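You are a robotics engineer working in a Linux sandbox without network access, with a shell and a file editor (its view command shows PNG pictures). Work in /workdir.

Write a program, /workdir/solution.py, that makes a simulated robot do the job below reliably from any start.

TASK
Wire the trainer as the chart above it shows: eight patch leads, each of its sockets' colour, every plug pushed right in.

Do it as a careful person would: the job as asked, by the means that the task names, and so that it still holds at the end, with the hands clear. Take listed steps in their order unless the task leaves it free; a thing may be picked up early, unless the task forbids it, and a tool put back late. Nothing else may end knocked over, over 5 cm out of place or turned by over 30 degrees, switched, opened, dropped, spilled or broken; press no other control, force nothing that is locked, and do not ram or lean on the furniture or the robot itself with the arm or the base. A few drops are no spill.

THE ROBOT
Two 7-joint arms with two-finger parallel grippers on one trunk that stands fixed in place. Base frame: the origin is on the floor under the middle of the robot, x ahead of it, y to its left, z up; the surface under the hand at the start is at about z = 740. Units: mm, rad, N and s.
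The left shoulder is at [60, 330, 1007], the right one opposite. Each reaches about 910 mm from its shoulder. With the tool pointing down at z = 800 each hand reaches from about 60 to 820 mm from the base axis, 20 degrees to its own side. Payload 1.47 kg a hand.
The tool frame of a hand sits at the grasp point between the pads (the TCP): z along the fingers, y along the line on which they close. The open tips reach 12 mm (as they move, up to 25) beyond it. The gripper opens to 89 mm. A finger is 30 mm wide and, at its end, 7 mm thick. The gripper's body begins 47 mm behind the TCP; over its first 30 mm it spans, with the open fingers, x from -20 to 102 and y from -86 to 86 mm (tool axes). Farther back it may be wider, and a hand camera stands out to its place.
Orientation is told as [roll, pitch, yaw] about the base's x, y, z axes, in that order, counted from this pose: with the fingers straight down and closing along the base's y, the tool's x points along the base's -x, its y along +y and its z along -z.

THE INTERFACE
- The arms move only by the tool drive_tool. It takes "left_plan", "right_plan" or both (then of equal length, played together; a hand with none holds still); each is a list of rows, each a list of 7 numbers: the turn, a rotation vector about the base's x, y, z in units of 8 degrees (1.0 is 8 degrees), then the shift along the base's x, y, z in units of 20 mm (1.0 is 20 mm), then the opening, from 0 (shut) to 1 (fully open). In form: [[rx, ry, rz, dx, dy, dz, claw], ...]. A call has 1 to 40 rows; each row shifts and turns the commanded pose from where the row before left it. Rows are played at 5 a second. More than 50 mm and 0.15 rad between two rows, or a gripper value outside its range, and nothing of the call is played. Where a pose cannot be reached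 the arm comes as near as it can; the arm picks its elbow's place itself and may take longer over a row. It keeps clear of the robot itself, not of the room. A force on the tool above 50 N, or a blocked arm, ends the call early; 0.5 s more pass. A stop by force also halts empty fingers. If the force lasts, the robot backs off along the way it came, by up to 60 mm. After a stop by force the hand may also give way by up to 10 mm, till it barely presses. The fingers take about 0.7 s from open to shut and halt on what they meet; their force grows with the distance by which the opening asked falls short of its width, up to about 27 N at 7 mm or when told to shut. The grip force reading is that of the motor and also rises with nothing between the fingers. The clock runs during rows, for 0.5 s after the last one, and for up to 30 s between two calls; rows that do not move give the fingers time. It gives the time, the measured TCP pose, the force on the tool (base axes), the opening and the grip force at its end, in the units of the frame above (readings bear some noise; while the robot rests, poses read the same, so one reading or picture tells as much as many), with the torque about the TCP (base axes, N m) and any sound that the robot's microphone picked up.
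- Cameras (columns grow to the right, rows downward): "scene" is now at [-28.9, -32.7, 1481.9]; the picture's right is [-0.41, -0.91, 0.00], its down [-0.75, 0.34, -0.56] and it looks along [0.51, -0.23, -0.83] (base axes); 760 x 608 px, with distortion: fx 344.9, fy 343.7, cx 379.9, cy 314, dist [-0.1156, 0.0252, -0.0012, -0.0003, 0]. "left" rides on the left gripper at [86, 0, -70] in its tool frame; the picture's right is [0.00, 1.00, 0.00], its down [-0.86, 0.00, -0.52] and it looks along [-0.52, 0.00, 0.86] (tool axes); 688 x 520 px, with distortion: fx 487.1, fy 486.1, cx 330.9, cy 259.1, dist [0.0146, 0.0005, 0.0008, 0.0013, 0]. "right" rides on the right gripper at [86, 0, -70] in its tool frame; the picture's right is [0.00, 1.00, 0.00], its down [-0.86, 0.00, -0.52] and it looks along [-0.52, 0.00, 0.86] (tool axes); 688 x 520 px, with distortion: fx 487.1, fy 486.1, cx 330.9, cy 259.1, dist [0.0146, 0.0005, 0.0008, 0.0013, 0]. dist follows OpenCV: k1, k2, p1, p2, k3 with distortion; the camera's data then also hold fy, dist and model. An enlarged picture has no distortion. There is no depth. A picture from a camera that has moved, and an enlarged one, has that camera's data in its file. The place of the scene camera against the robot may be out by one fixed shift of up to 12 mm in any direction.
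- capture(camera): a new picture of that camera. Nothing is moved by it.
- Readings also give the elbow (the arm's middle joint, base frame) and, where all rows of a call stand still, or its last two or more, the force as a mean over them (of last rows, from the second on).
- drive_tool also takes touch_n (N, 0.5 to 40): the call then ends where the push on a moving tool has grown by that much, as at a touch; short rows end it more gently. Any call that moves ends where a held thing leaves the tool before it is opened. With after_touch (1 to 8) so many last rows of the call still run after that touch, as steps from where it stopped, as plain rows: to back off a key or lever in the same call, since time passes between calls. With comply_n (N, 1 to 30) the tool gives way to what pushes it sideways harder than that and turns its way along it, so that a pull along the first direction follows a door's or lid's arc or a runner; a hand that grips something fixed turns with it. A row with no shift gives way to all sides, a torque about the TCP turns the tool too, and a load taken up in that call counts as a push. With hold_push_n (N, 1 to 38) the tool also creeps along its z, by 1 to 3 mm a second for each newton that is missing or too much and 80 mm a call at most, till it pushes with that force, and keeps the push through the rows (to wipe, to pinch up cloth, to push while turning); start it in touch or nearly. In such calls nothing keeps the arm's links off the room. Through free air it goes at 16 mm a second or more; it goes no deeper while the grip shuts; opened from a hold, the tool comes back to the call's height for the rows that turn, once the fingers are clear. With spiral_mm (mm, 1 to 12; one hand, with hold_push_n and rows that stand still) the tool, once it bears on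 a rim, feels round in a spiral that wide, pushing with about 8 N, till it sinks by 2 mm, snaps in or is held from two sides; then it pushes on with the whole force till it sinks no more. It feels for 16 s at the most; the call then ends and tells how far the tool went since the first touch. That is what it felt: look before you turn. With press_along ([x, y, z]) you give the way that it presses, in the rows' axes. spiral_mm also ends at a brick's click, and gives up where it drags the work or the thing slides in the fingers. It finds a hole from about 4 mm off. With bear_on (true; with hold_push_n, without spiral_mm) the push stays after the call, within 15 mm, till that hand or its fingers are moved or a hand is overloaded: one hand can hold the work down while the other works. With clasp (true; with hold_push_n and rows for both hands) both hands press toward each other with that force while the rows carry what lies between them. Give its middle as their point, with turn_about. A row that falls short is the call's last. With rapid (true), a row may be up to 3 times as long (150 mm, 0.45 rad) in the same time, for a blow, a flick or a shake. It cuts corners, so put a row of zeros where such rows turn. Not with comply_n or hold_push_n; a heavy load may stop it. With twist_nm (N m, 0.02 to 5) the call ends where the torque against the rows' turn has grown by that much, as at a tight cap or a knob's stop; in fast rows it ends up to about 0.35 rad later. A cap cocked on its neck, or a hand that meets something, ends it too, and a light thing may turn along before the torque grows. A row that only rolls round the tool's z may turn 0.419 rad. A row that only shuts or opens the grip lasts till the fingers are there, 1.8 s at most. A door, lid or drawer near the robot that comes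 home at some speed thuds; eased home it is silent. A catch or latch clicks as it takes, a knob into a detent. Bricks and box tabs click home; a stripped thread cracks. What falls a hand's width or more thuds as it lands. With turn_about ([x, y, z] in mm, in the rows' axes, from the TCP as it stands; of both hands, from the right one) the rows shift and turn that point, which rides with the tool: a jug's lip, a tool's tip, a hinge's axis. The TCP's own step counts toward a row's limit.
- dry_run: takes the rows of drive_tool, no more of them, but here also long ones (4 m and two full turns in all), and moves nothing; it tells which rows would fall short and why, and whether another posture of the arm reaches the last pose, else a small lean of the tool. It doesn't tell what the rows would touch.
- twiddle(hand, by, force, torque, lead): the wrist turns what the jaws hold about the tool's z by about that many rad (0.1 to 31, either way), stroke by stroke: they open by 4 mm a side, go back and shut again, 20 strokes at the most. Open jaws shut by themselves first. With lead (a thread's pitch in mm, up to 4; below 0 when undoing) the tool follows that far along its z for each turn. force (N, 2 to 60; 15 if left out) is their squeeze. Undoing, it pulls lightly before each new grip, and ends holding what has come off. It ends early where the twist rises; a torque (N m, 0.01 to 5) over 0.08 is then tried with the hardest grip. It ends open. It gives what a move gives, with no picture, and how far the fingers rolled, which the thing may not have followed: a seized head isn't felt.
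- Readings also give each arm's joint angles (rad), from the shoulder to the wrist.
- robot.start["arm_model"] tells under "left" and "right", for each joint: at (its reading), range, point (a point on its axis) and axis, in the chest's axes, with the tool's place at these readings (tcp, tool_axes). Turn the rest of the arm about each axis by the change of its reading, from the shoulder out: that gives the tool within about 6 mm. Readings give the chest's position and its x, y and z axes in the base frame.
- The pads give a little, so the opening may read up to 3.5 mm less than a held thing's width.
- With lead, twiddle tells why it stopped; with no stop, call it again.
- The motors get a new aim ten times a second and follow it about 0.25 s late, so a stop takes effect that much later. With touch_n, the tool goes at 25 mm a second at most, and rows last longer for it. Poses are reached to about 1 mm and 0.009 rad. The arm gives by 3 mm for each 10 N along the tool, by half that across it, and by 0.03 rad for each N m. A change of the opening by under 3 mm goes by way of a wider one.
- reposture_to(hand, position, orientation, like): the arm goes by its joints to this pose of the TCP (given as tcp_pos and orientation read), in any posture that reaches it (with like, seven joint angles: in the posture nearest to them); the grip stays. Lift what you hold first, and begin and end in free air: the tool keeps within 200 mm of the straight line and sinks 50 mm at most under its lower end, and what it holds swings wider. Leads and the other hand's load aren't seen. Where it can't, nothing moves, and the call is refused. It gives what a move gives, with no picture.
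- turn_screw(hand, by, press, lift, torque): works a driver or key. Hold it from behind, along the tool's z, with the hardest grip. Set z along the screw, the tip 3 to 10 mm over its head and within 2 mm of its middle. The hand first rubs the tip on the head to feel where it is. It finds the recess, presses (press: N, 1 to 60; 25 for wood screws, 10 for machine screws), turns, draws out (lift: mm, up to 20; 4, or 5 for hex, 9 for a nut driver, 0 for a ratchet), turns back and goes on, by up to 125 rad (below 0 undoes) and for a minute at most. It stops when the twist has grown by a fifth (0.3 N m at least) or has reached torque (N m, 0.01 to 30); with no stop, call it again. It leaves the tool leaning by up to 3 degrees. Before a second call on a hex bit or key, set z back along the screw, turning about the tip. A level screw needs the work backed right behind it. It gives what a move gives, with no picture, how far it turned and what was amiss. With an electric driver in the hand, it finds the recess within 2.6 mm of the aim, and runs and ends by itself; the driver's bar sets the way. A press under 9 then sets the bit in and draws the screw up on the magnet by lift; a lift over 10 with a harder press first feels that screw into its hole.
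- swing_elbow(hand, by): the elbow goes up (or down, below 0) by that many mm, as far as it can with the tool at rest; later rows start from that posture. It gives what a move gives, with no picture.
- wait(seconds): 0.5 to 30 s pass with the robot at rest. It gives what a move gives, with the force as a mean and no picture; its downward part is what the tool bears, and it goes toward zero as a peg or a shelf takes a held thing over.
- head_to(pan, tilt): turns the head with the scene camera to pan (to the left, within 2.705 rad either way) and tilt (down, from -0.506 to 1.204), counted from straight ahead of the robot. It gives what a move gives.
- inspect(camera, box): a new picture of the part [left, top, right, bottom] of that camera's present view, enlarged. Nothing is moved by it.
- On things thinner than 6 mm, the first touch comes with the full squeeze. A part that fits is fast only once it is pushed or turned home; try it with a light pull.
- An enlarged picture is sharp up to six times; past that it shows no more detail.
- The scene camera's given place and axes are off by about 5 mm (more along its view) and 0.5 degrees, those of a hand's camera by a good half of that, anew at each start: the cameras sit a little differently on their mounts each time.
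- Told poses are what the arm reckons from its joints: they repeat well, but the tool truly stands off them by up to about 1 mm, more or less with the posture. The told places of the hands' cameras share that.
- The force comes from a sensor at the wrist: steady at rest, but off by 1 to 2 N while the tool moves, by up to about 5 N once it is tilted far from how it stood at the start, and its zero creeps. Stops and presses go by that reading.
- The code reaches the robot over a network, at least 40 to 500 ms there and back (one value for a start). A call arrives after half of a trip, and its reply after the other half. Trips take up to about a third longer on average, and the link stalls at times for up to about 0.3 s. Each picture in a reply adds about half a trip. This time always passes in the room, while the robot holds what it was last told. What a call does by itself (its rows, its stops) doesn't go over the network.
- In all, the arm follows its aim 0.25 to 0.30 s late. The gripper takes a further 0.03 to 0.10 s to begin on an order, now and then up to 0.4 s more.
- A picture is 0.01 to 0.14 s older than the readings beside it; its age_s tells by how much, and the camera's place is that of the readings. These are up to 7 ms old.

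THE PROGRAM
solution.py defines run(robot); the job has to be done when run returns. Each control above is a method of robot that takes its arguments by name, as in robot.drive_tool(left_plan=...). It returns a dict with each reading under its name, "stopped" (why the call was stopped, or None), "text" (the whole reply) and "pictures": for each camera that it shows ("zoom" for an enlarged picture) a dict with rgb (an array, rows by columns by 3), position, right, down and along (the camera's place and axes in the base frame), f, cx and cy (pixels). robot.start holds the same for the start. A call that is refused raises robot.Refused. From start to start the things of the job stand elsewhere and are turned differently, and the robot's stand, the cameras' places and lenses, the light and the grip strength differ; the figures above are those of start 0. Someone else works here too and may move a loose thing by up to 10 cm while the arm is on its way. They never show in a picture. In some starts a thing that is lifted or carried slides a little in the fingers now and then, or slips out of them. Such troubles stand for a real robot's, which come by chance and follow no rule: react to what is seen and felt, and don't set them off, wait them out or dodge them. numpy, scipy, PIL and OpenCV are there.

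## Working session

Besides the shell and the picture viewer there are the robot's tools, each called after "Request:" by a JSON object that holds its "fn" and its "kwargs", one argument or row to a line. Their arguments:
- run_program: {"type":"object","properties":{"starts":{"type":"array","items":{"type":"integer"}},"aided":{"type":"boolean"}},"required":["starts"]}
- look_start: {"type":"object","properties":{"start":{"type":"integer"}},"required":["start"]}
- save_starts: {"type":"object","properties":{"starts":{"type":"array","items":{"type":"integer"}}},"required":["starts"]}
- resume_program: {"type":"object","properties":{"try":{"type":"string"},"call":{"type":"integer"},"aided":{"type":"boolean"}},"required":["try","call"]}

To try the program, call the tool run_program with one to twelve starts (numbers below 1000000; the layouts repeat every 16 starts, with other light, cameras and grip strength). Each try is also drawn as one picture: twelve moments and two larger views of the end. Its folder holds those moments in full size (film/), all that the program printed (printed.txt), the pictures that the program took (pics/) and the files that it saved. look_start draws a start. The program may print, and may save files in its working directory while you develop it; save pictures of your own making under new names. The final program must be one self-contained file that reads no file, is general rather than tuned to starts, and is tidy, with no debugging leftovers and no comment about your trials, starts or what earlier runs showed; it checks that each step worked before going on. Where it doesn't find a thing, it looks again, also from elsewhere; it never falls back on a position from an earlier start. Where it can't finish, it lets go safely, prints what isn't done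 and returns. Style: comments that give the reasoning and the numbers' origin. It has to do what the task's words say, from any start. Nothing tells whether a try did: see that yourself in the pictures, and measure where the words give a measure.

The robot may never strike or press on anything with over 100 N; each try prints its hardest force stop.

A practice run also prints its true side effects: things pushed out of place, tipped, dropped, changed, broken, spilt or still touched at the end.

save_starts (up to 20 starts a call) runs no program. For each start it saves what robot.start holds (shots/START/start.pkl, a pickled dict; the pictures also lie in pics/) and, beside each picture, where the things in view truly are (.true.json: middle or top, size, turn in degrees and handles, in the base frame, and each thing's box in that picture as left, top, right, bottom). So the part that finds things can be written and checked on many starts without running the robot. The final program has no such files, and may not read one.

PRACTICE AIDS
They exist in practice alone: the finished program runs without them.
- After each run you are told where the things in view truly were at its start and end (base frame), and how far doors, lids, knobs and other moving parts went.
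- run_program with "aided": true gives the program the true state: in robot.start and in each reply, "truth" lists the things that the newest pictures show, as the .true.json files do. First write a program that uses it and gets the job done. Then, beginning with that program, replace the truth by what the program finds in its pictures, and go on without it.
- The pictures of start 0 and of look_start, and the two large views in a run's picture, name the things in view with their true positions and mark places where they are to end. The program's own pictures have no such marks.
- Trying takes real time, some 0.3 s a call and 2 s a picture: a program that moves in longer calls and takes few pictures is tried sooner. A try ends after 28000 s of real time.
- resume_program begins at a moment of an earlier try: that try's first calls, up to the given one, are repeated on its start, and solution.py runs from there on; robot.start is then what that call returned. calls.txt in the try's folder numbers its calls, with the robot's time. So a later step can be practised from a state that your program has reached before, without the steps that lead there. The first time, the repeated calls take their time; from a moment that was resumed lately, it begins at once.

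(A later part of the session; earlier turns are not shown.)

```bash
cd /workdir && cat src/60_job.py
```

```text
# How a lead is handled on the way to its first socket: the arm's plan, the poses that lift the lead,
# carry it over and lay its free plug down, and that plug as it is to lie.
Laying = namedtuple("Laying", "cost plan lift over lay free")


class Lead:
    """One line of the chart."""

    def __init__(self, upper, lower, colour):
        self.upper, self.lower, self.colour = upper, lower, colour
        # Once finished, it hangs in a loop over these lower sockets, and a plug put in there
        # afterwards would pinch its cord. So it waits for them with one plug on the bench.
        self.span = set(range(min(lower, upper + 8), max(lower, upper + 8) + 1))
        self.free = None        # its plug on the bench, as last seen or as it was laid
        self.setbacks = 0


class Job:
    """Each lead is lifted by one plug, which goes into the lower socket; on the way there its other
    plug is laid in front of the trainer, from where it is later taken to the upper socket. So one
    hand is enough for a lead, and the two take turns."""

    def __init__(self, robot):
        self.rig = Rig(robot)
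        self.litter = Litter()
        self.colours, self.leads = [None] * 16, []
        self.plugged = set()        # sockets that have their plug
        self.begun = []             # leads in the order in which they were laid out
        self.failed = []            # (plug as it lay, grip) of each try to take one that failed
        self.missed = []            # ways into sockets that failed
        self.tried = []             # places to which plugs have been moved
        self.grip, self.held = USUAL, None      # the last grip, and its plug in the tool's axes
        self.near = {}              # hand: the bench frame as its camera last saw it from close by
        self.trouble = None         # the last setback

    @property
    def bench(self):
        return self.rig.bench

    def anchor(self, lead):
        """The socket of a lead that has just one plug in, else None."""
        ends = self.plugged & {lead.upper, lead.lower}
        return ends.pop() if len(ends) == 1 else None

    def waiting(self, colour=None):
        return [lead for lead in self.begun if self.anchor(lead) is not None and colour in (None, lead.colour)]

    def owned(self, plug):
        return any(plug.matches(lead.free) for lead in self.waiting())

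    def set_plugged(self, sockets):
        """A cord arcs out of its plug, and a finished lead's loop stands about 85 mm off the face."""
        self.plugged = sockets
        spheres = [(SOCKETS[s] + 60 * FACE_N, 40) for s in sockets] + [
            ((SOCKETS[lead.upper] + SOCKETS[lead.lower]) / 2 + [-85, 0, 25], 60)
            for lead in self.leads if {lead.upper, lead.lower} <= sockets]
        self.rig.cords = np.array([[*self.bench.point(centre), radius] for centre, radius in spheres]).reshape(-1, 4)

    # ---- finding the trainer and reading the chart ----

    def wide_views(self):
        """Pictures in which to seek the trainer, from more and more places."""
        rig = self.rig
        view = View(rig.robot.start["pictures"]["scene"])
        middle = [*view.size * 0.25, *view.size * 0.75]
        yield view
        yield rig.zoom(middle)
        for hand in HANDS:
            yield rig.look(hand)
        for hand in HANDS:
            # The hands start high over the bench, and may be what hides it.
            rig.drive(hand, [shifted(rig.pose(hand), [-30, 130 * SIDE[hand], 20])])
            yield rig.look(hand)
        yield rig.zoom(middle)
        for tilt in (0.9, 0.6):
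            for pan in (0.0, 0.45, -0.45, 0.9, -0.9):
                rig.call("head_to", pan=pan, tilt=tilt)
                yield rig.zoom(middle)

    def note_colours(self, view, bench):
        self.colours = [new or old for old, new in zip(self.colours, socket_colours(view, bench))]

    def find_bench(self):
        """Find the trainer roughly, then to a millimetre with a hand's camera."""
        rig = self.rig
        rough = next((b for b in (find_trainer(v, BENCH_Z) for v in self.wide_views()) if b), None)
        if rough is None:
            raise Setback("the trainer isn't in sight")
        rig.bench = Bench([*rough.origin[:2], BENCH_Z], rough.yaw)
        first = HANDS[int(rough.origin[1] < 0)]
        for (distance, aside), hand in itertools.product(((420, 30), (470, 70)), (first, OTHER[first])):
            self.begin(hand)
            view = rig.look_at(hand, self.bench.point([-60, aside * SIDE[hand], 50]), distance, (30, 15, 45), 40)
            bench = view and find_trainer(view, BENCH_Z)
            if bench:
                self.note_colours(view, bench)
                rig.bench = refit_bench(bench, [(view, ring_pixels(view, bench, self.colours))])
                self.litter.note(view, self.bench, ())
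                DEV_log("bench", self.bench.origin, np.degrees(self.bench.yaw))  # DEV
                return
        raise Setback("no hand's camera could make out the sockets")

    def scene_view(self, corners):
        """An enlarged picture of these bench-frame points, with the head turned to them."""
        rig, corners = self.rig, self.bench.point(corners)
        way = corners.mean(0) - View(rig.robot.start["pictures"]["scene"]).eye
        rig.call("head_to", pan=float(np.arctan2(way[1], way[0])),
                 tilt=float(min(1.2, np.arctan2(-way[2], np.hypot(*way[:2])))))
        view = View(rig.picture("scene"))
        uv = view.project(corners)
        return rig.zoom([*np.maximum(uv.min(0) - 8, 0), *np.minimum(uv.max(0) + 8, view.size)])

    def learn_chart(self):
        for hand in HANDS:
            self.park(hand)
        corners = [(x, y, z) for x, z in ((BOX_FRONT, 20), (BENCH_BACK, 440)) for y in (-CHART_SIDE, CHART_SIDE)]
        for hand in (None,) + HANDS:
            if hand is None:
                view = self.scene_view(corners)
                # The scene camera's place is too uncertain to go by the bench frame of the hands.
                bench = find_trainer(view, BENCH_Z) or self.bench
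            else:
                self.begin(hand)
                view = self.rig.look_at(hand, self.bench.point(CHART_FOOT + 90 * CHART_UP), 500, (60, 50, 70))
                bench = self.bench
            if view:
                self.note_colours(view, bench)
                self.leads = [Lead(upper, lower, self.colours[lower]) for upper, lower in read_chart(view, bench, self.colours)]
                if self.leads:
                    return
        raise Setback("the chart can't be read")

    # ---- taking turns ----

    def park(self, hand):
        """Put a hand high up at its own side, out of the other one's way and out of the picture."""
        if hand not in self.rig.parked and self.rig.reach(hand, [
                ((self.bench.point([x, y * SIDE[hand], 350]), TOOL_DOWN), (560 - y) / 80 + abs(x + 150) / 150)
                for x in (-60, -150, -260) for y in (560, 490, 420)]):
            self.rig.parked.add(hand)

    def begin(self, hand):
        self.park(OTHER[hand])
        self.rig.parked.discard(hand)

    def hands(self, y=0.0):
        """The hands, the better one first for work at this y of the bench frame: near the middle
        that which is out, else that of the side."""
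        return sorted(HANDS, key=lambda hand: 200 * (hand in self.rig.parked) - y * SIDE[hand])

    def go(self, hand, poses, speed=150.0, **options):
        """Drive through the poses, and make sure that the tool got there."""
        rig = self.rig
        if not rig.drive(hand, poses, speed, **options):
            raise Setback("the %s hand was stopped: %s" % (hand, rig.now["stopped"]))
        position, axes = rig.pose(hand)
        if np.linalg.norm(position - poses[-1][0]) > 6 or angle_between(axes, poses[-1][1]) > 0.06:
            raise Setback("the %s hand fell short of its pose" % hand)

    def holding(self, hand):
        """A plug's 13 mm read as about 12 between the pads."""
        return self.rig.claw[hand] == 0 and self.rig.width(hand) > 9

    def check_hold(self, hand):
        if not self.holding(hand):
            raise Setback("the %s plug slipped out of the fingers" % self.held.colour)

    # ---- plugs on the bench ----

    def survey(self, spot, distance=440, **options):
        """Look at a part of the bench. Returns the picture and the plugs that lie there."""
        view = None
        for hand in self.hands(spot[1]):
            if view is None:
                self.begin(hand)
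                view = self.rig.look_at(hand, self.bench.point([*spot, 0]), distance, **options)
        found = self.litter.note(view, self.bench, self.plugged) if view else []
        DEV_log("survey", np.round(spot), " ".join("%s(%d,%d) %.2f c%d/%d" % (p.colour[0], *self.bench.local(p.face)[:2], p.outline, *crowding(p)) for p in found))  # DEV
        return view, found

    def hand_room(self, pose):
        """How far the gripper's body and camera stay from the plugs that are in, and their cords' first stretch."""
        centres, radii = map(np.array, zip(*Arm.HAND_BALLS[:-2]))
        plugs = self.bench.point(SOCKETS[list(self.plugged), None] + np.outer([20, 40, 60], FACE_N)).reshape(-1, 1, 3)
        return (np.linalg.norm(pose[0] + centres @ pose[1].T - plugs, axis=2) - radii).min(initial=np.inf)

    def failures(self, plug, grip=None):
        """How often it has failed to take a plug as it lies now, by this grip or by any."""
        return sum(plug.matches(other, 8) and (grip is None or grip[:3] == tried[:3]) for other, tried in self.failed)

    def grips(self, plug, kinds=USUAL_GRIPS):
        """The grips of these kinds that have room round a lying plug, as (cost, grip), best first."""
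        slants, twists, behinds = kinds
        found = []
        for slant, twist in itertools.product(slants, twists):
            options = []
            for behind, opening in itertools.product(behinds, (OPEN, NARROW)):
                grip = Grip(slant, twist, behind)
                # Turned by a degree, the 30 mm of a pad need 0.6 mm more room for the plug.
                grip = grip._replace(opening=opening + 0.6 * abs(skew(grip)))
                cords, high = crowding(plug, grip)
                if high < 8 and bite(grip) > 9 and not self.failures(plug, grip):
                    options.append((cords / 12 + (opening < OPEN) / 2 + abs(slant - slants[0]) / 30 + abs(skew(grip)) / 12
                                    + (twist > 90) + 2 * askew(grip) + abs(behind - GRIP_BEHIND) / 25 + self.under_loops(plug.at(behind)), grip))
            found += sorted(options)[:1]
        return sorted(o for o in found if o[0] < 7 or kinds is ANY_GRIPS)

    def under_loops(self, point):
        """A cost for fingers that come down where the loops of finished leads may hang over the bench."""
        x, y, _ = self.bench.local(point)
        near = any({lead.upper, lead.lower} <= self.plugged and abs(y - SOCKETS[[lead.upper, lead.lower], 1].mean()) < 90
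                   for lead in self.leads)
        return near * np.clip((x + 170) / 20, 0, 2.5)

    def plan_taking(self, hand, plug, grip, onward=()):
        """A plan from over a lying plug, round it, and on through further poses."""
        grasp = grasp_pose(plug, self.bench, grip)
        if min(self.hand_room(shifted(grasp, height * UP)) for height in (0, 35, 70)) < 12:
            return Plan.none(hand)
        return self.rig.plan(hand, [hover_pose(grasp), shifted(grasp, 75 * UP), grasp, *onward])

    def look_closely(self, hand, plug):
        """A lying plug as seen from just over it. Its own cord may stand up between it and the camera;
        a step to the side then uncovers it."""
        rig, hover, sightings = self.rig, self.rig.aim[hand], []
        for aside in (0, 14, -14):
            if aside:
                self.go(hand, [shifted(hover, aside * hover[1][:, 1] + 10 * UP)], 80)
            view = rig.look(hand)
            sightings += [p for p in lying_plugs(view, self.bench, self.plugged, [plug.colour]) if p.matches(plug)]
            DEV_log("close look", [((p.face - plug.face)[:2].round(1).tolist(), round(p.outline, 2)) for p in sightings])  # DEV
            if any(p.outline > 0.6 for p in sightings):
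                break
        if not sightings and coloured(view, plug, [plug.colour]) < 0.9:
            raise Setback("the %s plug isn't where it was" % plug.colour)
        return max(sightings, key=lambda p: p.outline, default=plug)

    def take(self, plug, grip, plan, cord=False):
        """Pick up a lying plug, or a stretch of cord, till it is clear of the bench."""
        rig, hand = self.rig, plan.hand
        self.begin(hand)
        self.failed.append((plug, grip))
        DEV_log("take", hand, plug.colour, self.bench.local(plug.face), plug.pin, grip, crowding(plug, grip), plan.cost)  # DEV
        if abs(rig.claw[hand] * FULL_OPEN - grip.opening) > 1:
            rig.grip(hand, grip.opening)
        if not rig.travel(hand, plan.first, plan.costs):
            raise Setback("no way to the %s plug" % plug.colour)
        plug = plug if cord else self.look_closely(hand, plug)
        grasp = grasp_pose(plug, self.bench, grip)
        # Straight down, so that the camera doesn't shove the plug along by its cord, and by feel,
        # since a finger may get into a hanging loop.
        self.go(hand, [shifted(grasp, 75 * UP)], 110)
        if not rig.drive(hand, [shifted(grasp, 8 * UP)], 25, touch_n=4.0) and rig.pose(hand)[0][2] - grasp[0][2] > 9:
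            raise Setback("the fingers came down on something")
        self.close_on(hand, plug, grip, cord)
        self.failed.pop()

    def touch_down(self, hand, plug, grip, blind):
        """From just over the bench: feel for it, with the fingers round a plug. Returns their pose and the
        grip that they will get there. The cord may pull the plug along, or shove it as the camera presses
        on it. Then they follow; where it keeps drawing back, they make do with a hold nearer its face."""
        rig = self.rig
        for shortest in (-7, -7, -14, -14):
            grasp = grasp_pose(plug, self.bench, grip)
            rig.drive(hand, [shifted(grasp, -5 * UP)], 15, touch_n=2.0)
            off = rig.pose(hand)[0] - grasp[0]
            DEV_log("touch", off)  # DEV
            likely = Plug(plug.colour, plug.face + np.clip(off, -2, 2.5), plug.pin)
            seen = not blind and plug_at_hand(rig.look(hand), likely) or likely
            # A plug that sits well is seen 2 mm ahead of its place from a slant of 60 degrees, give or take 2.
            ahead, aside = np.array([plug.pin, np.cross(UP, plug.pin)]) @ (seen.at(grip.behind) - likely.at(grip.behind))
            ahead -= 4 * np.cos(np.radians(grip.slant)) * (seen is not likely)
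            turned = np.degrees(np.arcsin(np.cross(plug.pin, seen.pin)[2]))
            # Too far ahead, a plug that is turned would be caught by its cone, and stay turned.
            if shortest < ahead < 4.5 - abs(turned) / 3 and abs(aside) < 4.5 and abs(turned) < 13:
< truncated lines 276-686 >
...h.way(turn(UP, -np.sign(way.azimuth) * heading)[:, 0])
                lay = laying_poses(bench, free, pin) + [hanging_pose(bench, way.ready(free), pin, READY)]
                whole = self.rig.link(self.rig.extend(plan, lay), way.plan, free.at(PLUG_LEN))
                total = cost + whole.cost / 2 + 0.8 * (heading != HEADINGS[0])
                if whole.cost < 9 and (best is None or total < best.cost):
                    best = Laying(total, whole, lift, round_corner + lay[:1], lay[1:], free)
                if whole.cost < 2:
                    break
        return best

    def loose_plugs(self, lead):
        """The plugs of a lead's colour that belong to no plugged lead, in one part of the bench after
        another. The side of its socket comes first."""
        # The fingers hide what lies beyond the middle of a picture, so each search is from other places.
        side, (dx, dy) = np.sign(SOCKETS[lead.lower, 1]), self.rig.rng.uniform(-45, 45, 2) * (lead.setbacks > 0)
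        spots = [(x + dx, (y + dy) * side) for x, y in ((-40, 290), (130, 330), (-150, 330), (-130, 0), (30, 520), (-110, -230), (100, -330))]
        if lead.free:       # a lead was on its way to the socket
            spots.insert(0, (-140, (SOCKETS[lead.lower, 1] + self.bench.local(lead.free.face)[1]) / 2))
        for spot in spots:
            found = self.survey(spot)[1]
            for other in self.waiting(lead.colour):
                if not any(other.free.matches(p) for p in self.litter.plugs):
                    self.find_free_plug(other)
            found = [p for p in found if p.colour == lead.colour and p.outline > 0.55 and not self.owned(p)]
            if found:
                yield sorted(found, key=self.awkwardness)

    def awkwardness(self, plug):
        """A lead whose other plug is free too lies on top. Those near the sockets go first, as that
        clears the strip where free plugs are laid."""
        x, y = self.bench.local(plug.face)[:2]
        return (6 * (1 - plug.outline) + 2 * self.failures(plug) + abs(y) / 200 + max(0, x + 100) / 100
                + sum(min(crowding(mate)[0], 60) / 25 for mate in self.litter.joined(self.bench, plug)[1][:1]))

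    def choose_laying(self, lead, plugs, ways, seconds):
        """The best way to begin a lead by one of these plugs, as (plug, grip, way in, Laying), or None."""
        best = (np.inf, None)
        options = [(self.awkwardness(plug) + cost + way.cost / 2, plug, grip, way)
                   for plug in plugs if self.failures(plug) < 3 for cost, grip in self.grips(plug) for way in ways]
        for cost, plug, grip, way in sorted(options, key=lambda o: o[0]):
            laying = cost < best[0] - 1.5 and self.plan_lead(lead, plug, way, seconds)
            if laying and cost + laying.cost / 2 < best[0]:
                best = (cost + laying.cost / 2, (plug, grip, way, laying))
        return best[1]

    def bring_out(self, plugs, usable):
        """None of these plugs can be taken as it lies: move one to a place at which it can, else to any."""
        return (any(self.move_plug(plug, self.places(plug), test) for test in (usable, bool) for plug in plugs)
                or any(self.pull_cord(plug, plug.face, self.places(plug)) for plug in plugs))

    def first_end(self, lead):
        ways, seconds = self.ways_in(lead.lower), self.ways_in(lead.upper)
        for found in self.loose_plugs(lead):
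            choice = self.choose_laying(lead, found, ways, seconds)
            if choice:
                break
            if self.bring_out(found, lambda place: any(self.plan_lead(lead, place, way, seconds) for way in ways)):
                raise Setback("a lead had to be moved first")
        else:
            raise Setback("no %s lead could be taken" % lead.colour)
        plug, grip, way, laying = choice
        DEV_log("lay", self.bench.local(plug.face), round(laying.cost, 1), self.bench.local(laying.free.face), laying.free.pin, "heading", laying.lay[0][1] @ usual_hold(None).pin)  # DEV
        self.take(plug, grip, laying.plan)
        self.carry(way.hand, plug, laying.lift)
        self.litter, lead.free = self.litter.without(self.bench, plug), laying.free
        self.begun = [other for other in self.begun if other is not lead] + [lead]
        self.go(way.hand, laying.over, 150, gently=True)
        self.go(way.hand, laying.lay, 110)
        self.litter.add(self.bench, laying.free)
        self.rig.swivel(way.plan, laying.free.at(PLUG_LEN))
        self.insert(way)
        # Before anything else is laid beside it, it is noted where the free plug came to lie.
        if self.next_lead() is not lead:
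            self.find_free_plug(lead)

    # ---- a lead's second end ----

    def find_free_plug(self, lead):
        """Note where the free plug of a lead with one plug in lies. False if it isn't found.

        Other plugs of its colour may lie near it. It is one that wasn't known as a loose lead's, to
        which the colour runs on from the socket, and near where it should be. Waiting leads of the
        same colour claim their own plugs by the same signs."""
        bench, loose = self.bench, [p for p in self.litter.plugs if not self.owned(p)]

        def doubts(owner, view, found):
            seated = seated_plug(bench, self.anchor(owner), lead.colour)
            return [min(150, np.linalg.norm(p.face - owner.free.face)) + 100 * (1 - p.outline)
                    + [0, 70, 1000][any(p.matches(q) for q in loose) + (not tied)]
                    + 1000 * (np.linalg.norm(p.at(PLUG_LEN) - seated.at(PLUG_LEN)) > CORD_LEN + 10)
                    for p, tied in zip(found, tied_to(view, seated, found))]

        socket = SOCKETS[self.anchor(lead)]
        middle = (socket + PLUG_LEN * FACE_N + 2 * bench.local(lead.free.face))[:2] / 3
        best = (300, None)
        for spot, distance, tilts in ((middle, 350, (10, 25)), (middle, 440, (30, 15)),
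                                      ((-110, socket[1] + 90), 470, (10, 25)), ((-110, socket[1] - 90), 470, (10, 25))):
            view, found = self.survey(spot, distance, tilts=tilts)
            found = [p for p in found if p.colour == lead.colour and p.outline > 0.5]
            if found:
                owners = self.waiting(lead.colour)
                table = np.array([doubts(owner, view, found) for owner in owners])
                table = np.where(table < [[300 if owner is lead else 150] for owner in owners], table, 300)
                DEV_log("free plug doubts", [o.lower for o in owners], table.round().tolist())  # DEV
                for i, j in zip(*linear_sum_assignment(table)):
                    DEV_log("free plug", owners[i].lower, bench.local(found[j].face), found[j].pin, "expected", bench.local(owners[i].free.face), owners[i].free.pin)  # DEV
                    if table[i, j] < 150:
                        owners[i].free = found[j]
                    if owners[i] is lead and table[i, j] < best[0]:
                        best = (table[i, j], found[j])
            # A doubtful plug is accepted only when all pictures have shown no better one.
            if best[0] < 150:
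                break
        lead.free = best[1] or lead.free
        return best[1] is not None

    def tail(self, socket):
        return seated_plug(self.bench, socket).at(PLUG_LEN)

    def carrying_poses(self, plug, way):
        return [shifted(grasp_pose(plug, self.bench), 40 * UP), hanging_pose(self.bench, way.ready(plug), plug.pin, READY)]

    def plan_carrying(self, plug, way, anchor):
        """A plan for taking the free plug of the lead in socket `anchor` to another socket."""
        if camera_room(self.bench, plug, anchor) < 12:
            return Plan.none(way.hand)
        plan = self.plan_taking(way.hand, plug, USUAL, self.carrying_poses(plug, way))
        return self.rig.link(plan, way.plan, self.tail(anchor))

    def take_as_it_lies(self, plug, ways, anchor):
        """Take a free plug by the usual grip. Returns it and its way in, or None if there is no room for that."""
        best = (np.inf, None)
        options = [(cost + way.cost / 2 + (way.hand in self.rig.parked) / 2, grip, way)
                   for cost, grip in self.grips(plug) for way in ways if cost < 4 and not self.failures(plug)]
        for cost, grip, way in sorted(options, key=lambda o: o[0]):
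            plan = self.plan_carrying(plug, way, anchor) if cost < best[0] - 0.5 else Plan.none(way.hand)
            if plan.cost < 9 and cost + plan.cost / 2 < best[0]:
                best = (cost + plan.cost / 2, (grip, way, plan))
        if best[1]:
            grip, way, plan = best[1]
            self.take(plug, grip, plan)
            return plug, way
        return None

    def take_by_berth(self, lead, ways, berths):
        """Take a free plug by a steep grip, and change to the usual one at a berth. Returns the plug as it lay
        there and its way in, or None if there is no way."""
        rig, plug, anchor = self.rig, lead.free, self.anchor(lead)
        for way in sorted(ways, key=lambda way: way.cost + (way.hand in rig.parked)):
            for place, grip, poses, plan in self.moves(plug, berths, lambda place: self.plan_carrying(
                    place, way, anchor).cost < 6, [way.hand], to_change=True):
                onward = [grasp_pose(place, self.bench), *self.carrying_poses(place, way)]
                plan = rig.link(rig.extend(plan, onward), way.plan, self.tail(anchor))
                if plan.cost < 9:
                    DEV_log("berth", plug.colour, self.bench.local(plug.face), plug.pin, "to", self.bench.local(place.face), place.pin, tuple(grip), plan.cost)  # DEV
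                    self.tried.append(place)
                    self.take(plug, grip, plan)
                    self.carry(way.hand, plug, poses)
                    self.litter, lead.free = self.litter.without(self.bench, plug, 0), place
                    self.change_grip(way.hand, place)
                    return place, way
        return None

    def second_end(self, lead):
        anchor, bench = self.anchor(lead), self.bench
        found = self.find_free_plug(lead)
        plug, ways = lead.free, self.ways_in(lead.upper + lead.lower - anchor)
        rest = self.litter.without(bench, plug, 0)
        berths = self.berths(lead, rest)
        taken = found and (self.take_as_it_lies(plug, ways, anchor) or self.take_by_berth(lead, ways, berths))
        if not taken:
            place = found and self.move_plug(plug, berths, lambda place: any(
                self.plan_carrying(place, way, anchor).cost < 6 for way in ways))
            # A plug that isn't in sight most likely hangs over the bench's edge. Held by its cord,
            # a plug can be laid only near its socket.
            near = plug.face if found else bench.point([BENCH_FRONT - 120, SOCKETS[anchor, 1], 0])
            place = place or self.pull_cord(seated_plug(bench, anchor, lead.colour), near, self.berths(lead, rest, (30, 55)))
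            if place:
                self.litter, lead.free = rest, place
            else:
                lead.setbacks += 2      # nothing has changed, so there is little hope in looking again
            raise Setback("the free %s plug couldn't be taken as it lay" % lead.colour)
        plug, way = taken
        self.carry(way.hand, plug, self.carrying_poses(plug, way))
        self.litter = rest
        self.rig.swivel(way.plan, self.tail(anchor))
        self.insert(way)

    # ---- the whole job ----

    def agenda(self):
        """The leads that wait with one plug in, the last laid first, and the others in the order of their lower
        sockets: the two middle ones, then the right half outward and the left. So each hand comes in over
        empty sockets."""
        todo = [lead for lead in self.leads if not {lead.upper, lead.lower} <= self.plugged and lead.setbacks < PATIENCE]
        waiting = [lead for lead in reversed(self.waiting()) if lead in todo]
        return waiting, sorted((lead for lead in todo if lead not in waiting), key=lambda lead: LOWER_ORDER.index(lead.lower))

    def next_lead(self):
        """A lead is finished as soon as its loop will cover no empty socket and no other lead lies on it."""
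        waiting, fresh = self.agenda()
        ready = [lead for lead in waiting[:1] if not any(other.lower in lead.span for other in fresh)]
        return (ready + fresh + [None])[0]

    def get_clear(self, lead):
        """After a setback: put down what is held, and take the fingers out of the leads."""
        rig = self.rig
        for hand in set(HANDS) - rig.parked:
            for step in (self.set_aside, self.let_go):
                if self.holding(hand):
                    self.attempt(step, hand, lead, tidy=False)
            if rig.claw[hand] == 0:
                rig.grip(hand, RELEASE)
            pose = rig.pose(hand)
            if self.bench and self.bench.gap(pose[0]) < 70:
                back = shifted(pose, -55 * pose[1][:, 2] + 10 * UP)
                rig.drive(hand, [back], 60)
                rig.drive(hand, [shifted(back, 50 * UP)], 80)

    def attempt(self, step, *args, tidy=True):
        """Do a step. False after a setback."""
        try:
            step(*args)
            return True
        except Exception as setback:
            DEV_log("SETBACK", setback if isinstance(setback, Setback) else "BUG " + __import__("traceback").format_exc())  # DEV
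            self.trouble = setback
            if tidy:
                self.attempt(self.get_clear, *(args or [None]), tidy=False)
            return False

    def wire(self):
        while self.next_lead():
            lead = self.next_lead()
            DEV_log("=== lead", lead.upper, lead.lower, self.anchor(lead))  # DEV
            lead.setbacks += not self.attempt(self.first_end if self.anchor(lead) is None else self.second_end, lead)
            DEV_shot(self)  # DEV
            # A plug that is pulled out pops.
            if "pop" in self.rig.sounds or not self.next_lead():
                self.attempt(self.check_sockets)

    def run(self):
        if all(any(self.attempt(step) for _ in range(3)) for step in (self.find_bench, self.learn_chart)):
            # The right hand works first, and may lay a plug on the left: see what lies there.
            self.attempt(self.survey, (-80, 230), tidy=False)
            self.wire()
        for hand in HANDS if self.bench else ():
            any(self.attempt(self.park, hand, tidy=False) for _ in range(2))
        DEV_shot(self)  # DEV
        empty = sorted(set(range(16)) - self.plugged)
        if empty:
            print("Not done: no plug in " + ", ".join("%s socket %d" % (("upper", "lower")[s // 8], s % 8 + 1) for s in empty)
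                  + " (counted from the left). Last trouble: %s." % self.trouble)
        else:
            print("All eight leads are in.")


def run(robot):
    Job(robot).run()
```

```bash
cd /workdir && sed -n 274,490p src/60_job.py
```

```text
            # Too far ahead, a plug that is turned would be caught by its cone, and stay turned.
            if shortest < ahead < 4.5 - abs(turned) / 3 and abs(aside) < 4.5 and abs(turned) < 13:
                if off[2] > 5.5:
                    raise Setback("the fingers came down on something")
                return grasp, grip._replace(behind=grip.behind + ahead * (ahead < -4.5))
            if ahead < -20 and rig.width(hand) < RELEASE:       # its face has to get back in between the pads
                rig.grip(hand, NARROW)
            plug = Plug(plug.colour, plug.at(-ahead - 2) + aside * np.cross(UP, plug.pin), plug.pin).turned(
                turned - np.clip(turned, -6, 6), grip.behind)
            DEV_log("follow %.1f %.1f %.0f" % (ahead, aside, turned))  # DEV
            height = (off[2] + 4) * UP
            rig.drive(hand, [shifted(grasp, height), shifted(grasp_pose(plug, self.bench, grip), height)], 25, touch_n=4.0)
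        raise Setback("the %s plug keeps sliding from between the fingers" % plug.colour)

    def close_on(self, hand, plug, grip, cord=False):
        """From just over the bench: shut the fingers on a plug or a cord, and lift it clear."""
        rig = self.rig
        grasp, grip = self.touch_down(hand, plug, grip, blind=cord or grip.twist != 0 or grip.slant > 90)
        rig.grip(hand, 0)
        # On a plug's cone they would close further, and on a plug and a cord less far.
        if not (1 < rig.width(hand) < 5.5 if cord else 11.2 < rig.width(hand) < 14):
            rig.grip(hand, grip.opening)
            raise Setback("the fingers didn't close on the %s lead alone" % plug.colour)
        self.grip, self.held = grip, usual_hold(plug.colour, grip)
        DEV_log("closed", round(grip.behind, 1), rig.width(hand))  # DEV
        self.go(hand, [shifted(grasp, 25 * UP)], 80)

    def put_down(self, hand, grasp):
        """Lower the held plug from just over this pose, let it go and back off."""
        rig = self.rig
        rig.drive(hand, [shifted(grasp, -3 * UP)], 20, touch_n=2.0)
        rig.grip(hand, min(OPEN, self.grip.opening))
        self.go(hand, [shifted(rig.aim[hand], 60 * UP), hover_pose(grasp)], 120)

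    def change_grip(self, hand, place):
        """The hand leans as for the usual grip, just over the place, and holds the plug pin up. Set its tail
        down and loosen the fingers, so that it drops flat between them; then take it anew. They stay close
        round it meanwhile, since a cord with a kink would spring it round."""
        self.rig.drive(hand, [shifted(grasp_pose(place, self.bench), -5 * UP)], 15, touch_n=2.0)
        DEV_log("change grip", self.rig.pose(hand)[0] - grasp_pose(place, self.bench)[0])  # DEV
        self.rig.grip(hand, CAGE)
        self.close_on(hand, place, USUAL)

    def carry(self, hand, plug, poses):
        """Carry a plug that has just been taken, and feel for its cord. If that is caught, or plugged
        in after all, the plug is put back. A lead weighs next to nothing, and a socket holds 10 N."""
        rig, passed = self.rig, [self.rig.aim[hand], *poses]
        try:
            self.go(hand, poses, 125, touch_n=6.0)
        except Setback:
            if self.holding(hand):
                self.failed += [(plug, self.grip)] * 2
                leg = np.argmin([min(np.linalg.norm(p[0] - rig.aim[hand][0]) + 100 * angle_between(p[1], rig.aim[hand][1])
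                                     for p in line_of_poses(a, b, 3)) for a, b in zip(passed, passed[1:])])
                self.go(hand, passed[leg::-1], 80, touch_n=15.0)
                self.put_down(hand, shifted(passed[0], -25 * UP))
            raise

    def lanes(self, lead, way, litter):
        """Where a lead's free plug may be laid while the other goes this way into its socket, as (cost, plug),
        best first: on bare bench in front of the trainer and along it, pointing away from the socket."""
        bench, socket, room, same, options = self.bench, way.socket, litter.room(), litter.room([lead.colour]), {}
        kin = np.array([other.free.face for other in self.waiting(lead.colour) if other is not lead]).reshape(-1, 3)
        plugs = np.array([p.at(GRIP_BEHIND) for p in litter.plugs]).reshape(-1, 3)
        # A lead that has to wait lies farthest out, and on no other lead.
        waits = bool(lead.span - self.plugged - {socket})
        for x, toward, lean, far in itertools.product((-150, -165, -180, -195), (1, -1), (0, 15), (70, 100, 130, 160)):
            pin = turn(UP, toward * lean) @ [0, toward, 0]
            tail = np.array([x, SOCKETS[socket, 1] + toward * far, BODY_R])
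            plug = Plug(lead.colour, bench.point(tail + PLUG_LEN * pin), bench.way(pin))
            body, dragged = (litter.index(bench, plug.at(np.arange(a, b, 8))) for a, b in ((-16, 70), (-PIN_LEN - DRAG, -16)))
            line = lead_line(bench, socket, plug)
            on_others = max(0, 15 - room[litter.index(bench, line)].min()) / 10 + (nearest(plugs, line) < 25).sum()
            cost = (max(0, 42 - room[body].min()) / 5 + max(0, 20 - room[dragged].min()) / 12
                    + max(0, 60 - same[body].min()) / 30 + np.maximum(0, 100 - nearest(kin, plug.face[None])).sum() / 25
                    + max(0, 60 - self.hand_room(grasp_pose(plug, bench))) / 15
                    + max(0, BENCH_FRONT + 50 - (tail + (PLUG_LEN + PIN_LEN + DRAG) * pin)[0]) / 12
                    # At 205 mm from tail to tail the cord has too little slack to curl up behind the plug.
                    + abs(np.linalg.norm(tail - SOCKETS[socket] - PLUG_LEN * FACE_N) - 205) / 22
                    + self.under_loops(plug.at(GRIP_BEHIND))
                    + 0.8 * (far < 160)     # it may land 25 mm nearer, where the camera has no room
                    + 2.0 * (toward * way.azimuth < 0)      # laid away from the hand's side, the cord gets a coil
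                    + ((x + 195) / 40 + 1.6 * on_others if waits else abs(x + 175) / 60 + 0.4 * on_others))
            options.setdefault((toward, far, x < -170), []).append((cost, plug))
        # Of lanes that are much the same to the arm, only the best is kept.
        return sorted((min(alike, key=lambda o: o[0]) for alike in options.values()), key=lambda o: o[0])

    def berths(self, lead, litter, fars=(115, 130, 145, 160, 175)):
        """Where a lead's free plug may be set down by hand, as (cost, plug): much as in a lane, but it needs
        no more room than the fingers do. Leaning out, it would bring the camera down on its cord."""
        bench, room, socket, options = self.bench, litter.room(), self.anchor(lead), {}
        socket = lead.lower if socket is None else socket
        # A cord with a coil in it is shorter, and draws the plug back.
        best_stretch = 200 - 10 * min(lead.setbacks, 3)
        for x, toward, lean, far in itertools.product(range(-150, -226, -15), (1, -1), (0, 15, 30), fars):
            pin = turn(UP, toward * lean) @ [0, toward, 0]
            tail = np.array([x, SOCKETS[socket, 1] + toward * far, BODY_R])
            plug = Plug(lead.colour, bench.point(tail + PLUG_LEN * pin), bench.way(pin))
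            stretch, edge = np.linalg.norm(tail - SOCKETS[socket] - PLUG_LEN * FACE_N), bench.local(plug.face)[0] - BENCH_FRONT
            if stretch < 225 and edge > 25:
                cost = (max(0, 30 - room[litter.index(bench, plug.at(np.arange(-16, 50, 6)))].min()) / 3
                        + max(0, 50 - self.hand_room(grasp_pose(plug, bench))) / 12 + self.under_loops(plug.at(GRIP_BEHIND))
                        + np.clip(45 - camera_room(bench, plug, socket), 0, 30) / 20
                        + min(abs(stretch - best_stretch), 50) / 20 + max(0, 60 - edge) / 20 + (lean / 20) ** 2)
                options.setdefault((toward, far < 140, x < -175, lean), []).append((cost, plug))
        return [min(alike, key=lambda o: o[0]) for alike in options.values()]

    def places(self, plug):
        """Where a loose plug may be moved to, as (cost, plug): beside or in front of the trainer,
        clear of other leads and pointing toward the middle."""
        bench, room, found = self.bench, self.litter.room(), []
        for x, y, swing in itertools.product(range(-190, -60, 30), range(-375, 400, 30), (0, -20, 20, -45, 45, -90, 90, 135, -135, 180)):
            place = Plug(plug.colour, bench.point([x, y, BODY_R]), turn(UP, swing) @ plug.pin)
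            away = np.linalg.norm(place.face - plug.face)
            if (x < -125 or abs(y) > 230) and 80 < away < 400 and bench.local(place.at(PLUG_LEN))[0] > BENCH_FRONT + 40:
                clear = room[self.litter.index(bench, place.at(np.arange(-10, 50, 10)))].min()
                found.append((away / 120 + max(0, 40 - clear) / 5 + 2 * (1 + bench.way([0, np.sign(y), 0]) @ place.pin), place))
        return found

    def least_turned(self, places, pin):
        """The places in order for a plug that now points along `pin`. Those that it has been laid at
        before, to no avail, come last."""
        return [p for _, p in sorted(places, key=lambda o: o[0] + abs(np.radians(swing(self.bench, pin, o[1].pin)))
                                     + 3 * sum(o[1].matches(p, 40) for p in self.tried))]

    def moves(self, plug, places, usable, hands, to_change=False):
        """Ways to take a plug by any grip that reaches it, and bring it to one of the places at which
        usable(place) holds: (place, grip, poses, plan), the better ones first."""
        grips = [grip for _, grip in self.grips(plug, STEEP_GRIPS if to_change else ANY_GRIPS)
                 if self.failures(plug) < 5 and not (to_change and askew(grip))]
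        takes = [take for hand in hands for take in itertools.islice(
            ((hand, grip) for grip in grips if self.plan_taking(hand, plug, grip).cost < 7), 4)]
        places = filter(usable, self.least_turned(places, plug.pin)[:24]) if takes else ()
        for place, (hand, grip) in ((p, t) for p in itertools.islice(places, 5) for t in takes):
            poses = moving_poses(self.bench, plug, grip, place, USUAL if to_change else squared(grip))
            plan = self.plan_taking(hand, plug, grip, poses)
            if plan.cost < 7:
                yield place, grip, poses, plan

    def move_plug(self, plug, places, usable):
        """Lay a plug at the best of the usable places. Returns it as it was laid, or None if there is no way."""
        for place, grip, poses, plan in self.moves(plug, places, usable, self.hands(self.bench.local(plug.face)[1])):
            DEV_log("move plug", plug.colour, self.bench.local(plug.face), "to", self.bench.local(place.face), place.pin, tuple(grip), plan.cost)  # DEV
            self.tried.append(place)
            self.take(plug, grip, plan)
            self.carry(plan.hand, plug, poses)
            self.put_down(plan.hand, shifted(poses[-1], -16 * UP))
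            return place
        return None

    def pull_cord(self, end, near, places):
        """Where a plug can't be gripped or isn't in sight: pinch the cord that runs on from the plug
        `end`, near a point, lift it and lay it along one of the places. Returns that place, or None."""
        rig, bench = self.rig, self.bench
        spot = np.maximum(bench.local((near + end.face) / 2)[:2], [-110, -np.inf])
        view = self.survey(spot)[0]
        stretches = bare_cords(view, bench, self.plugged, end.colour, near) if view else []
        stretches = ([s for s, tied in zip(stretches, tied_to(view, end, stretches)) if tied]
                     or [s for s in stretches if max(bench.local([s.face, near])[:, 0]) < BENCH_FRONT + 35])
        # Upright fingers pinch best. Leaning ones do it with their corner, 12 mm from their middle.
        pinches = sorted(((k / 2 + abs(slant - 90) / 15 + abs(twist) / 25, stretch.turned(twist + flip, 0),
                           Grip(slant, 0, 12 * np.sign(slant - 90)))
                          for k, stretch in enumerate(stretches[:6]) for slant in (90, 75, 105, 60, 120)
                          for twist in (0, -25, 25, -50, 50) for flip in (0, 180) if slant != 90 or abs(twist) < 50),
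                         key=lambda o: o[0])
        for hand, (_, stretch, grip) in itertools.product(self.hands(spot[1]), pinches):
            if self.failures(stretch) or self.plan_taking(hand, stretch, grip).cost > 7:
                continue
            grasp, length = grasp_pose(stretch, bench, grip), min(np.linalg.norm(stretch.face - near) + 30, 150)
            for place in self.least_turned(places, near - stretch.face)[:6]:
                # The plug hangs, touches down with its pin and falls over as the hand draws back.
                onward = [shifted(grasp, (point - stretch.face) * [1, 1, 0] + height * UP) for point, height in (
                    (stretch.face, 60), (place.at(-PIN_LEN), length + 15), (place.at(length - PIN_LEN), 30))]
                plan = self.plan_taking(hand, stretch, grip, onward)
                if plan.cost < 7:
                    DEV_log("pull cord", end.colour, bench.local(stretch.face), "to", bench.local(place.face), place.pin, tuple(grip), plan.cost)  # DEV
                    self.tried.append(place)
                    self.take(stretch, grip, plan, cord=True)
                    rig.drive(hand, onward, 125, touch_n=4.0)
                    rig.grip(hand, OPEN)
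                    return place
        return None

    def set_aside(self, hand, lead):
        """Lay the held plug on the bench, in front of the trainer."""
        rig, bench, anchor = self.rig, self.bench, self.anchor(lead)
        pose = rig.pose(hand)
        rise = READY - bench.local(pose[0])[2]
        if rise > 20:
            self.go(hand, [shifted(pose, rise * UP)], 25, touch_n=6.0)
        berths = self.berths(lead, self.litter)
        for place in self.least_turned(berths, pose[1] @ self.held.pin + 2 * pose[1][:, 2]):
            target = grasp_pose(place, bench, squared(self.grip))
            plan = rig.plan(hand, [shifted(target, 130 * UP), shifted(target, 16 * UP)])
            root = place.face if anchor is None else self.tail(anchor)
            if plan.cost < 9 and np.isfinite(rig.swivel_costs(rig.joints(hand)[None], plan, root)).any():
                lead.free = place
                rig.swivel(plan, root)
                self.go(hand, [shifted(target, 16 * UP)], 25, touch_n=6.0)
                self.put_down(hand, target)
                return
        raise Setback("the %s hand can't lay its plug flat" % hand)

    def let_go(self, hand, lead):
        """Where the hand can't be turned to lay its plug flat, it lets go as low as it gets."""
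        rig, bench = self.rig, self.bench
        x, _, z = bench.local(rig.pose(hand)[0])
        clear = shifted(rig.aim[hand], bench.way([min(0, -170 - x), 0, max(0, 180 - z)]))
        rig.drive(hand, [clear], 25, touch_n=6.0)
        rig.drive(hand, [shifted(rig.aim[hand], -bench.local(clear[0])[2] * UP)], 25, touch_n=3.0)
        lead.free = Plug(lead.colour, rig.pose(hand)[0], clear[1] @ self.held.pin)
        rig.grip(hand, OPEN)

    # ---- sockets ----

    def way_in(self, socket, hand):
        """The best way for a hand into a socket, between the plugs already there, or None. It comes
```

```bash
cd /workdir && sed -n 490,690p src/60_job.py
```

```text
        """The best way for a hand into a socket, between the plugs already there, or None. It comes
        to the lower row from the side, and to the upper one from half above."""
        held, options = usual_hold(None), []
        for azimuth in (90, 80, 70, 55, 47, 40, 33, 25, 15, 0, -20, -38, -55, -70, -80):
            way = WayIn(self.bench, hand, socket, azimuth * SIDE[hand])
            fingers, body = way.room(self.plugged - {socket}), self.hand_room(way.pose(held, -PIN_LEN))
            misses = sum((w.socket, w.hand) == (socket, hand) and abs(w.azimuth - way.azimuth) < 12 for w in self.missed)
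            if fingers > (2.5 if socket < 8 else -1):
                way.cost = (abs(abs(azimuth) - (35 if socket < 8 else 80)) / 20 + 3 * (azimuth < 0) + misses
                            + max(0, 8 - fingers) / 4 + max(0, 12 - body) / 3)
                options.append(way)
        best = None
        for way in sorted(options, key=lambda w: w.cost):
            if way.cost < (best.cost if best else 12):
                way.plan = self.rig.plan(hand, [way.entry(), *way.in_and_out(held)], keep=30)
                way.cost += way.plan.cost
                best = way if way.cost < (best.cost if best else 12) else best
        DEV_log("way in", socket, hand, best and (round(best.cost, 1), best.azimuth))  # DEV
        return best

    def ways_in(self, socket):
        ways = [way for way in (self.way_in(socket, hand) for hand in HANDS) if way]
        if not ways:
            raise Setback("neither hand can get at socket %d" % socket)
        return sorted(ways, key=lambda way: way.cost)

    def line_up(self, way):
        """From the standoff, measure the socket and how the plug sits in the fingers."""
        rig, hand = self.rig, way.hand
        bench, held, likely = self.near.get(hand, self.bench), None, usual_hold(self.held.colour, self.grip)
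        free = [s for s in range(16) if s not in self.plugged and np.linalg.norm(SOCKETS[s] - SOCKETS[way.socket]) < 130]
        # The lead's own cord may hide the socket; a step to the side uncovers it.
        for aside in (0, 13, -13):
            self.go(hand, [way.standoff(self.held, aside)], 80)
            self.check_hold(hand)
            view = rig.look(hand)
            held = held or gripped_plug(view, rig.pose(hand), likely)
            rings = ring_pixels(view, bench, self.colours, free)
            if rings:
                bench = self.near[hand] = refit_bench(bench, [(view, rings)], free_yaw=False)
            way.hole = bench.point(SOCKETS[way.socket])
            if way.socket in rings:
                way.hole = view.on_plane(rings[way.socket], way.hole, way.out)[0]
            DEV_log("rings", list(rings), "bench", bench.origin - self.bench.origin, "hole", way.hole - bench.point(SOCKETS[way.socket]))  # DEV
            if held and (way.socket in rings or len(rings) > 3):
                break
        good = held and abs(slant_of(held) - SLANT) < 15
        # Where the plug can't be made out it most likely sits badly; only the next time is it the light.
        if not good and all(other.socket != way.socket for other in self.missed):
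            raise Setback("the %s plug sits badly in the fingers" % likely.colour)
        self.held = held if good else likely

    def tip(self, way):
        """The held pin's tip from the socket's mouth: how deep in, how far back, how far aside."""
        position, axes = self.rig.pose(way.hand)
        return np.array([-way.out, way.back, way.aside]) @ (position + axes @ self.held.at(-PIN_LEN) - way.hole)

    def probe(self, way, hops):
        """Feel for the socket at each of the offsets in turn. Returns the one at which the pin went in.
        The pin is lifted between tries, since sliding it over the face turns the plug in the fingers."""
        rig, hand, clear = self.rig, way.hand, 9.0
        for hop in hops:
            self.go(hand, [way.pose(self.held, clear, *hop)], 60)
            before = self.tip(way)  # DEV
            # A pin that misses stops dead at the face; one that is in slides on with 2 to 3 N.
            rig.drive(hand, [way.pose(self.held, -9, *hop)], 9, touch_n=6.0)
            DEV_log("probe", hop, "from", before, "to", self.tip(way), "F", np.array([-way.out, way.back, way.aside]) @ rig.force(hand))  # DEV
            self.check_hold(hand)
            if self.tip(way)[0] > 5:
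                return hop
            clear = 4.5 - self.tip(way)[0]
            self.go(hand, [way.pose(self.held, clear, *hop)], 40)
        return None

    def push(self, way, hop, zero):
        """Push the plug on in steps, till it has snapped in and bears well over the 10 N that this takes,
        or bears 24 N, or something stands on the face. Returns whether it does: the pin, if it hasn't gone
        on at all by then, or the fingers' corners, once they have slid 6 mm along the plug. The arm yields
        sideways under the load, which would wedge the pin, so each step takes back what it has yielded; much
        of that gets a step of its own."""
        rig, hand, on_face = self.rig, way.hand, False
        tip = first = self.tip(way)
        aim = np.r_[tip[0], hop]
        for _ in range(10):
            off = np.clip(hop - tip[1:], -2, 2)
            aim += np.r_[4 * (np.linalg.norm(off) < 1.6), 0.8 * off]
            if not rig.drive(hand, [way.pose(self.held, -aim[0], *aim[1:])], 12):
                break
            tip, load, snapped = self.tip(way), (rig.force(hand) - zero) @ way.out, "snap" in rig.sounds
            DEV_log("stage", "snap" in rig.sounds, aim, tip, "F", np.array([-way.out, way.back, way.aside]) @ (rig.force(hand) - zero))  # DEV
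            on_face = tip[0] > PIN_LEN + 4.3 or load > 24 and tip[0] < first[0] + 2 and not snapped
            if on_face or load > (14 if snapped else 24):
                break
        rig.drive(hand, [way.pose(self.held, -self.tip(way)[0], *hop)], 25)
        DEV_log("push", "snap" in rig.sounds, self.tip(way), "F", np.array([-way.out, way.back, way.aside]) @ (rig.force(hand) - zero))  # DEV
        return on_face

    def hold_anew(self, way, hop):
        """With the pin in the socket and the fingers open: take the plug where it is usually held."""
        depth = min(self.tip(way)[0], PIN_LEN - 1)
        self.held, self.grip = Plug(self.held.colour, self.held.at(self.grip.behind - GRIP_BEHIND), self.held.pin), USUAL
        self.go(way.hand, [way.pose(self.held, -depth, *hop)], 20)
        self.rig.grip(way.hand, 0)
        self.check_hold(way.hand)

    def seat(self, way, hop, zero):
        """Push a plug whose pin has found the socket right in, and let go. Where the fingers are too near
        its face, or slide there, they take a fresh hold further back."""
        rig, hand = self.rig, way.hand
        if self.grip.behind < GRIP_BEHIND:
            rig.grip(hand, RELEASE)
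            self.hold_anew(way, hop)
        for count in range(5):
            on_face, snapped = self.push(way, hop, zero), "snap" in rig.sounds
            if on_face and not snapped and count == 0:
                break       # the pin may be beside the socket, so the plug mustn't be let go
            rig.grip(hand, RELEASE)
            DEV_truth(self, way)  # DEV
            if snapped and (not on_face or count > 0):
                return
            self.hold_anew(way, hop)
        raise Setback("the %s plug didn't snap into socket %d" % (self.held.colour, way.socket))

    def plug_in(self, way):
        # The socket takes a pin from a little under 2 mm off.
        for hops in ([(1.8, 0), (-1.8, 0), (0, 1.8), (0, -1.8)], [(2.2, 2.2), (-2.2, -2.2), (2.2, -2.2), (-2.2, 2.2)]):
            self.line_up(way)
            self.rig.sounds, zero = self.rig.sounds.replace("snap", ""), self.rig.force(way.hand)
            hop = self.probe(way, [(0, 0)] + hops)
            if hop:
                return self.seat(way, hop, zero)
        raise Setback("the pin didn't go into socket %d" % way.socket)

    def insert(self, way):
        """From the entry: put the held plug right in and let go, or else bring it back there."""
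        rig, hand = self.rig, way.hand
        try:
            self.plug_in(way)
        except Setback:
            self.missed.append(way)
            if self.holding(hand):
                self.go(hand, [way.pose(self.held, 12), way.standoff(self.held), way.entry()], 60)
            raise
        self.set_plugged(self.plugged | {way.socket})
        seen, clear = way.way_out(rig.aim[hand])
        self.go(hand, [seen], 90)
        rig.look(hand)  # DEV
        self.go(hand, [clear], 130, opening=OPEN)

    def check_sockets(self):
        """Look down on the trainer, and strike off the sockets that have lost their plug: those whose
        place is bare from each of two sides."""
        rig, lost, seen = self.rig, set(self.plugged), set()
        rig.sounds = ""
        for aside in (40, -40):
            for hand in self.hands() if lost else ():
                self.begin(hand)
                # The fingers hide what lies beyond the middle of the picture.
                view = rig.look_at(hand, self.bench.point([50, aside, FACE_Z]), 400, (15, 25, 5))
                if view:
                    fingers, plugs = hull_mask(view, view.fingers), {s: seated_plug(self.bench, s) for s in lost}
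                    DEV_log("sockets", " ".join("%d:%.2f" % (s, coloured(view, p, COLOURS)) for s, p in plugs.items()))  # DEV
                    shown = {s for s, p in plugs.items() if view.shows(p.at(25), 10) and not view.sample(fingers, p.rims()[None]).any()}
                    lost -= {s for s in shown if coloured(view, plugs[s], COLOURS) > 0.45}
                    seen |= shown
                    break
        self.set_plugged(self.plugged - (lost & seen))

    # ---- a lead's first end ----

    def plan_lead(self, lead, plug, way, seconds):
        """Plan to lift a lead by this lying plug, lay the other one where it can be taken to the
        second socket, and go into the first. Returns the best Laying, or None."""
        bench, best = self.bench, None
        # Lifted from over it, the other plug leaves the bench without a swing; but the reach may be too short for that.
        mate = (self.litter.joined(bench, plug)[1] + [plug])[0]
        for inward in (0, 70, 140):
            lift = lifting_poses(bench, plug, mate.face - bench.way([inward, 0, 0]))
            plan = self.plan_taking(way.hand, plug, USUAL, lift) if lift else Plan.none(way.hand)
            if plan.cost < 6:
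                break
        else:
            return None
        # The hanging plug is lower than the trainer and its cords, so it goes round the corner.
        x = bench.local(plan.pose[0])[0]
        round_corner = [shifted(plan.pose, bench.way([-150 - x, 0, 0]))] if x > -110 else []
        plan = self.rig.extend(plan, round_corner)
        for cost, free in self.lanes(lead, way, self.litter.without(bench, plug)):
            if best and cost > best.cost - 0.5 or plan.cost == np.inf:
                break
            # If it can't be taken from there by the usual grip, it will cost a change of grip.
            cost += min(6, *(self.plan_carrying(free, second, way.socket).cost + (second.hand != way.hand)
                             for second in seconds)) / 3
            # The plug is headed halfway between the wall and the way it will point in the socket, if it
            # can be: from there the hand swivels to the socket without putting a curl in the cord.
            for heading in HEADINGS:
                pin = bench.way(turn(UP, -np.sign(way.azimuth) * heading)[:, 0])
                lay = laying_poses(bench, free, pin) + [hanging_pose(bench, way.ready(free), pin, READY)]
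                whole = self.rig.link(self.rig.extend(plan, lay), way.plan, free.at(PLUG_LEN))
                total = cost + whole.cost / 2 + 0.8 * (heading != HEADINGS[0])
                if whole.cost < 9 and (best is None or total < best.cost):
```

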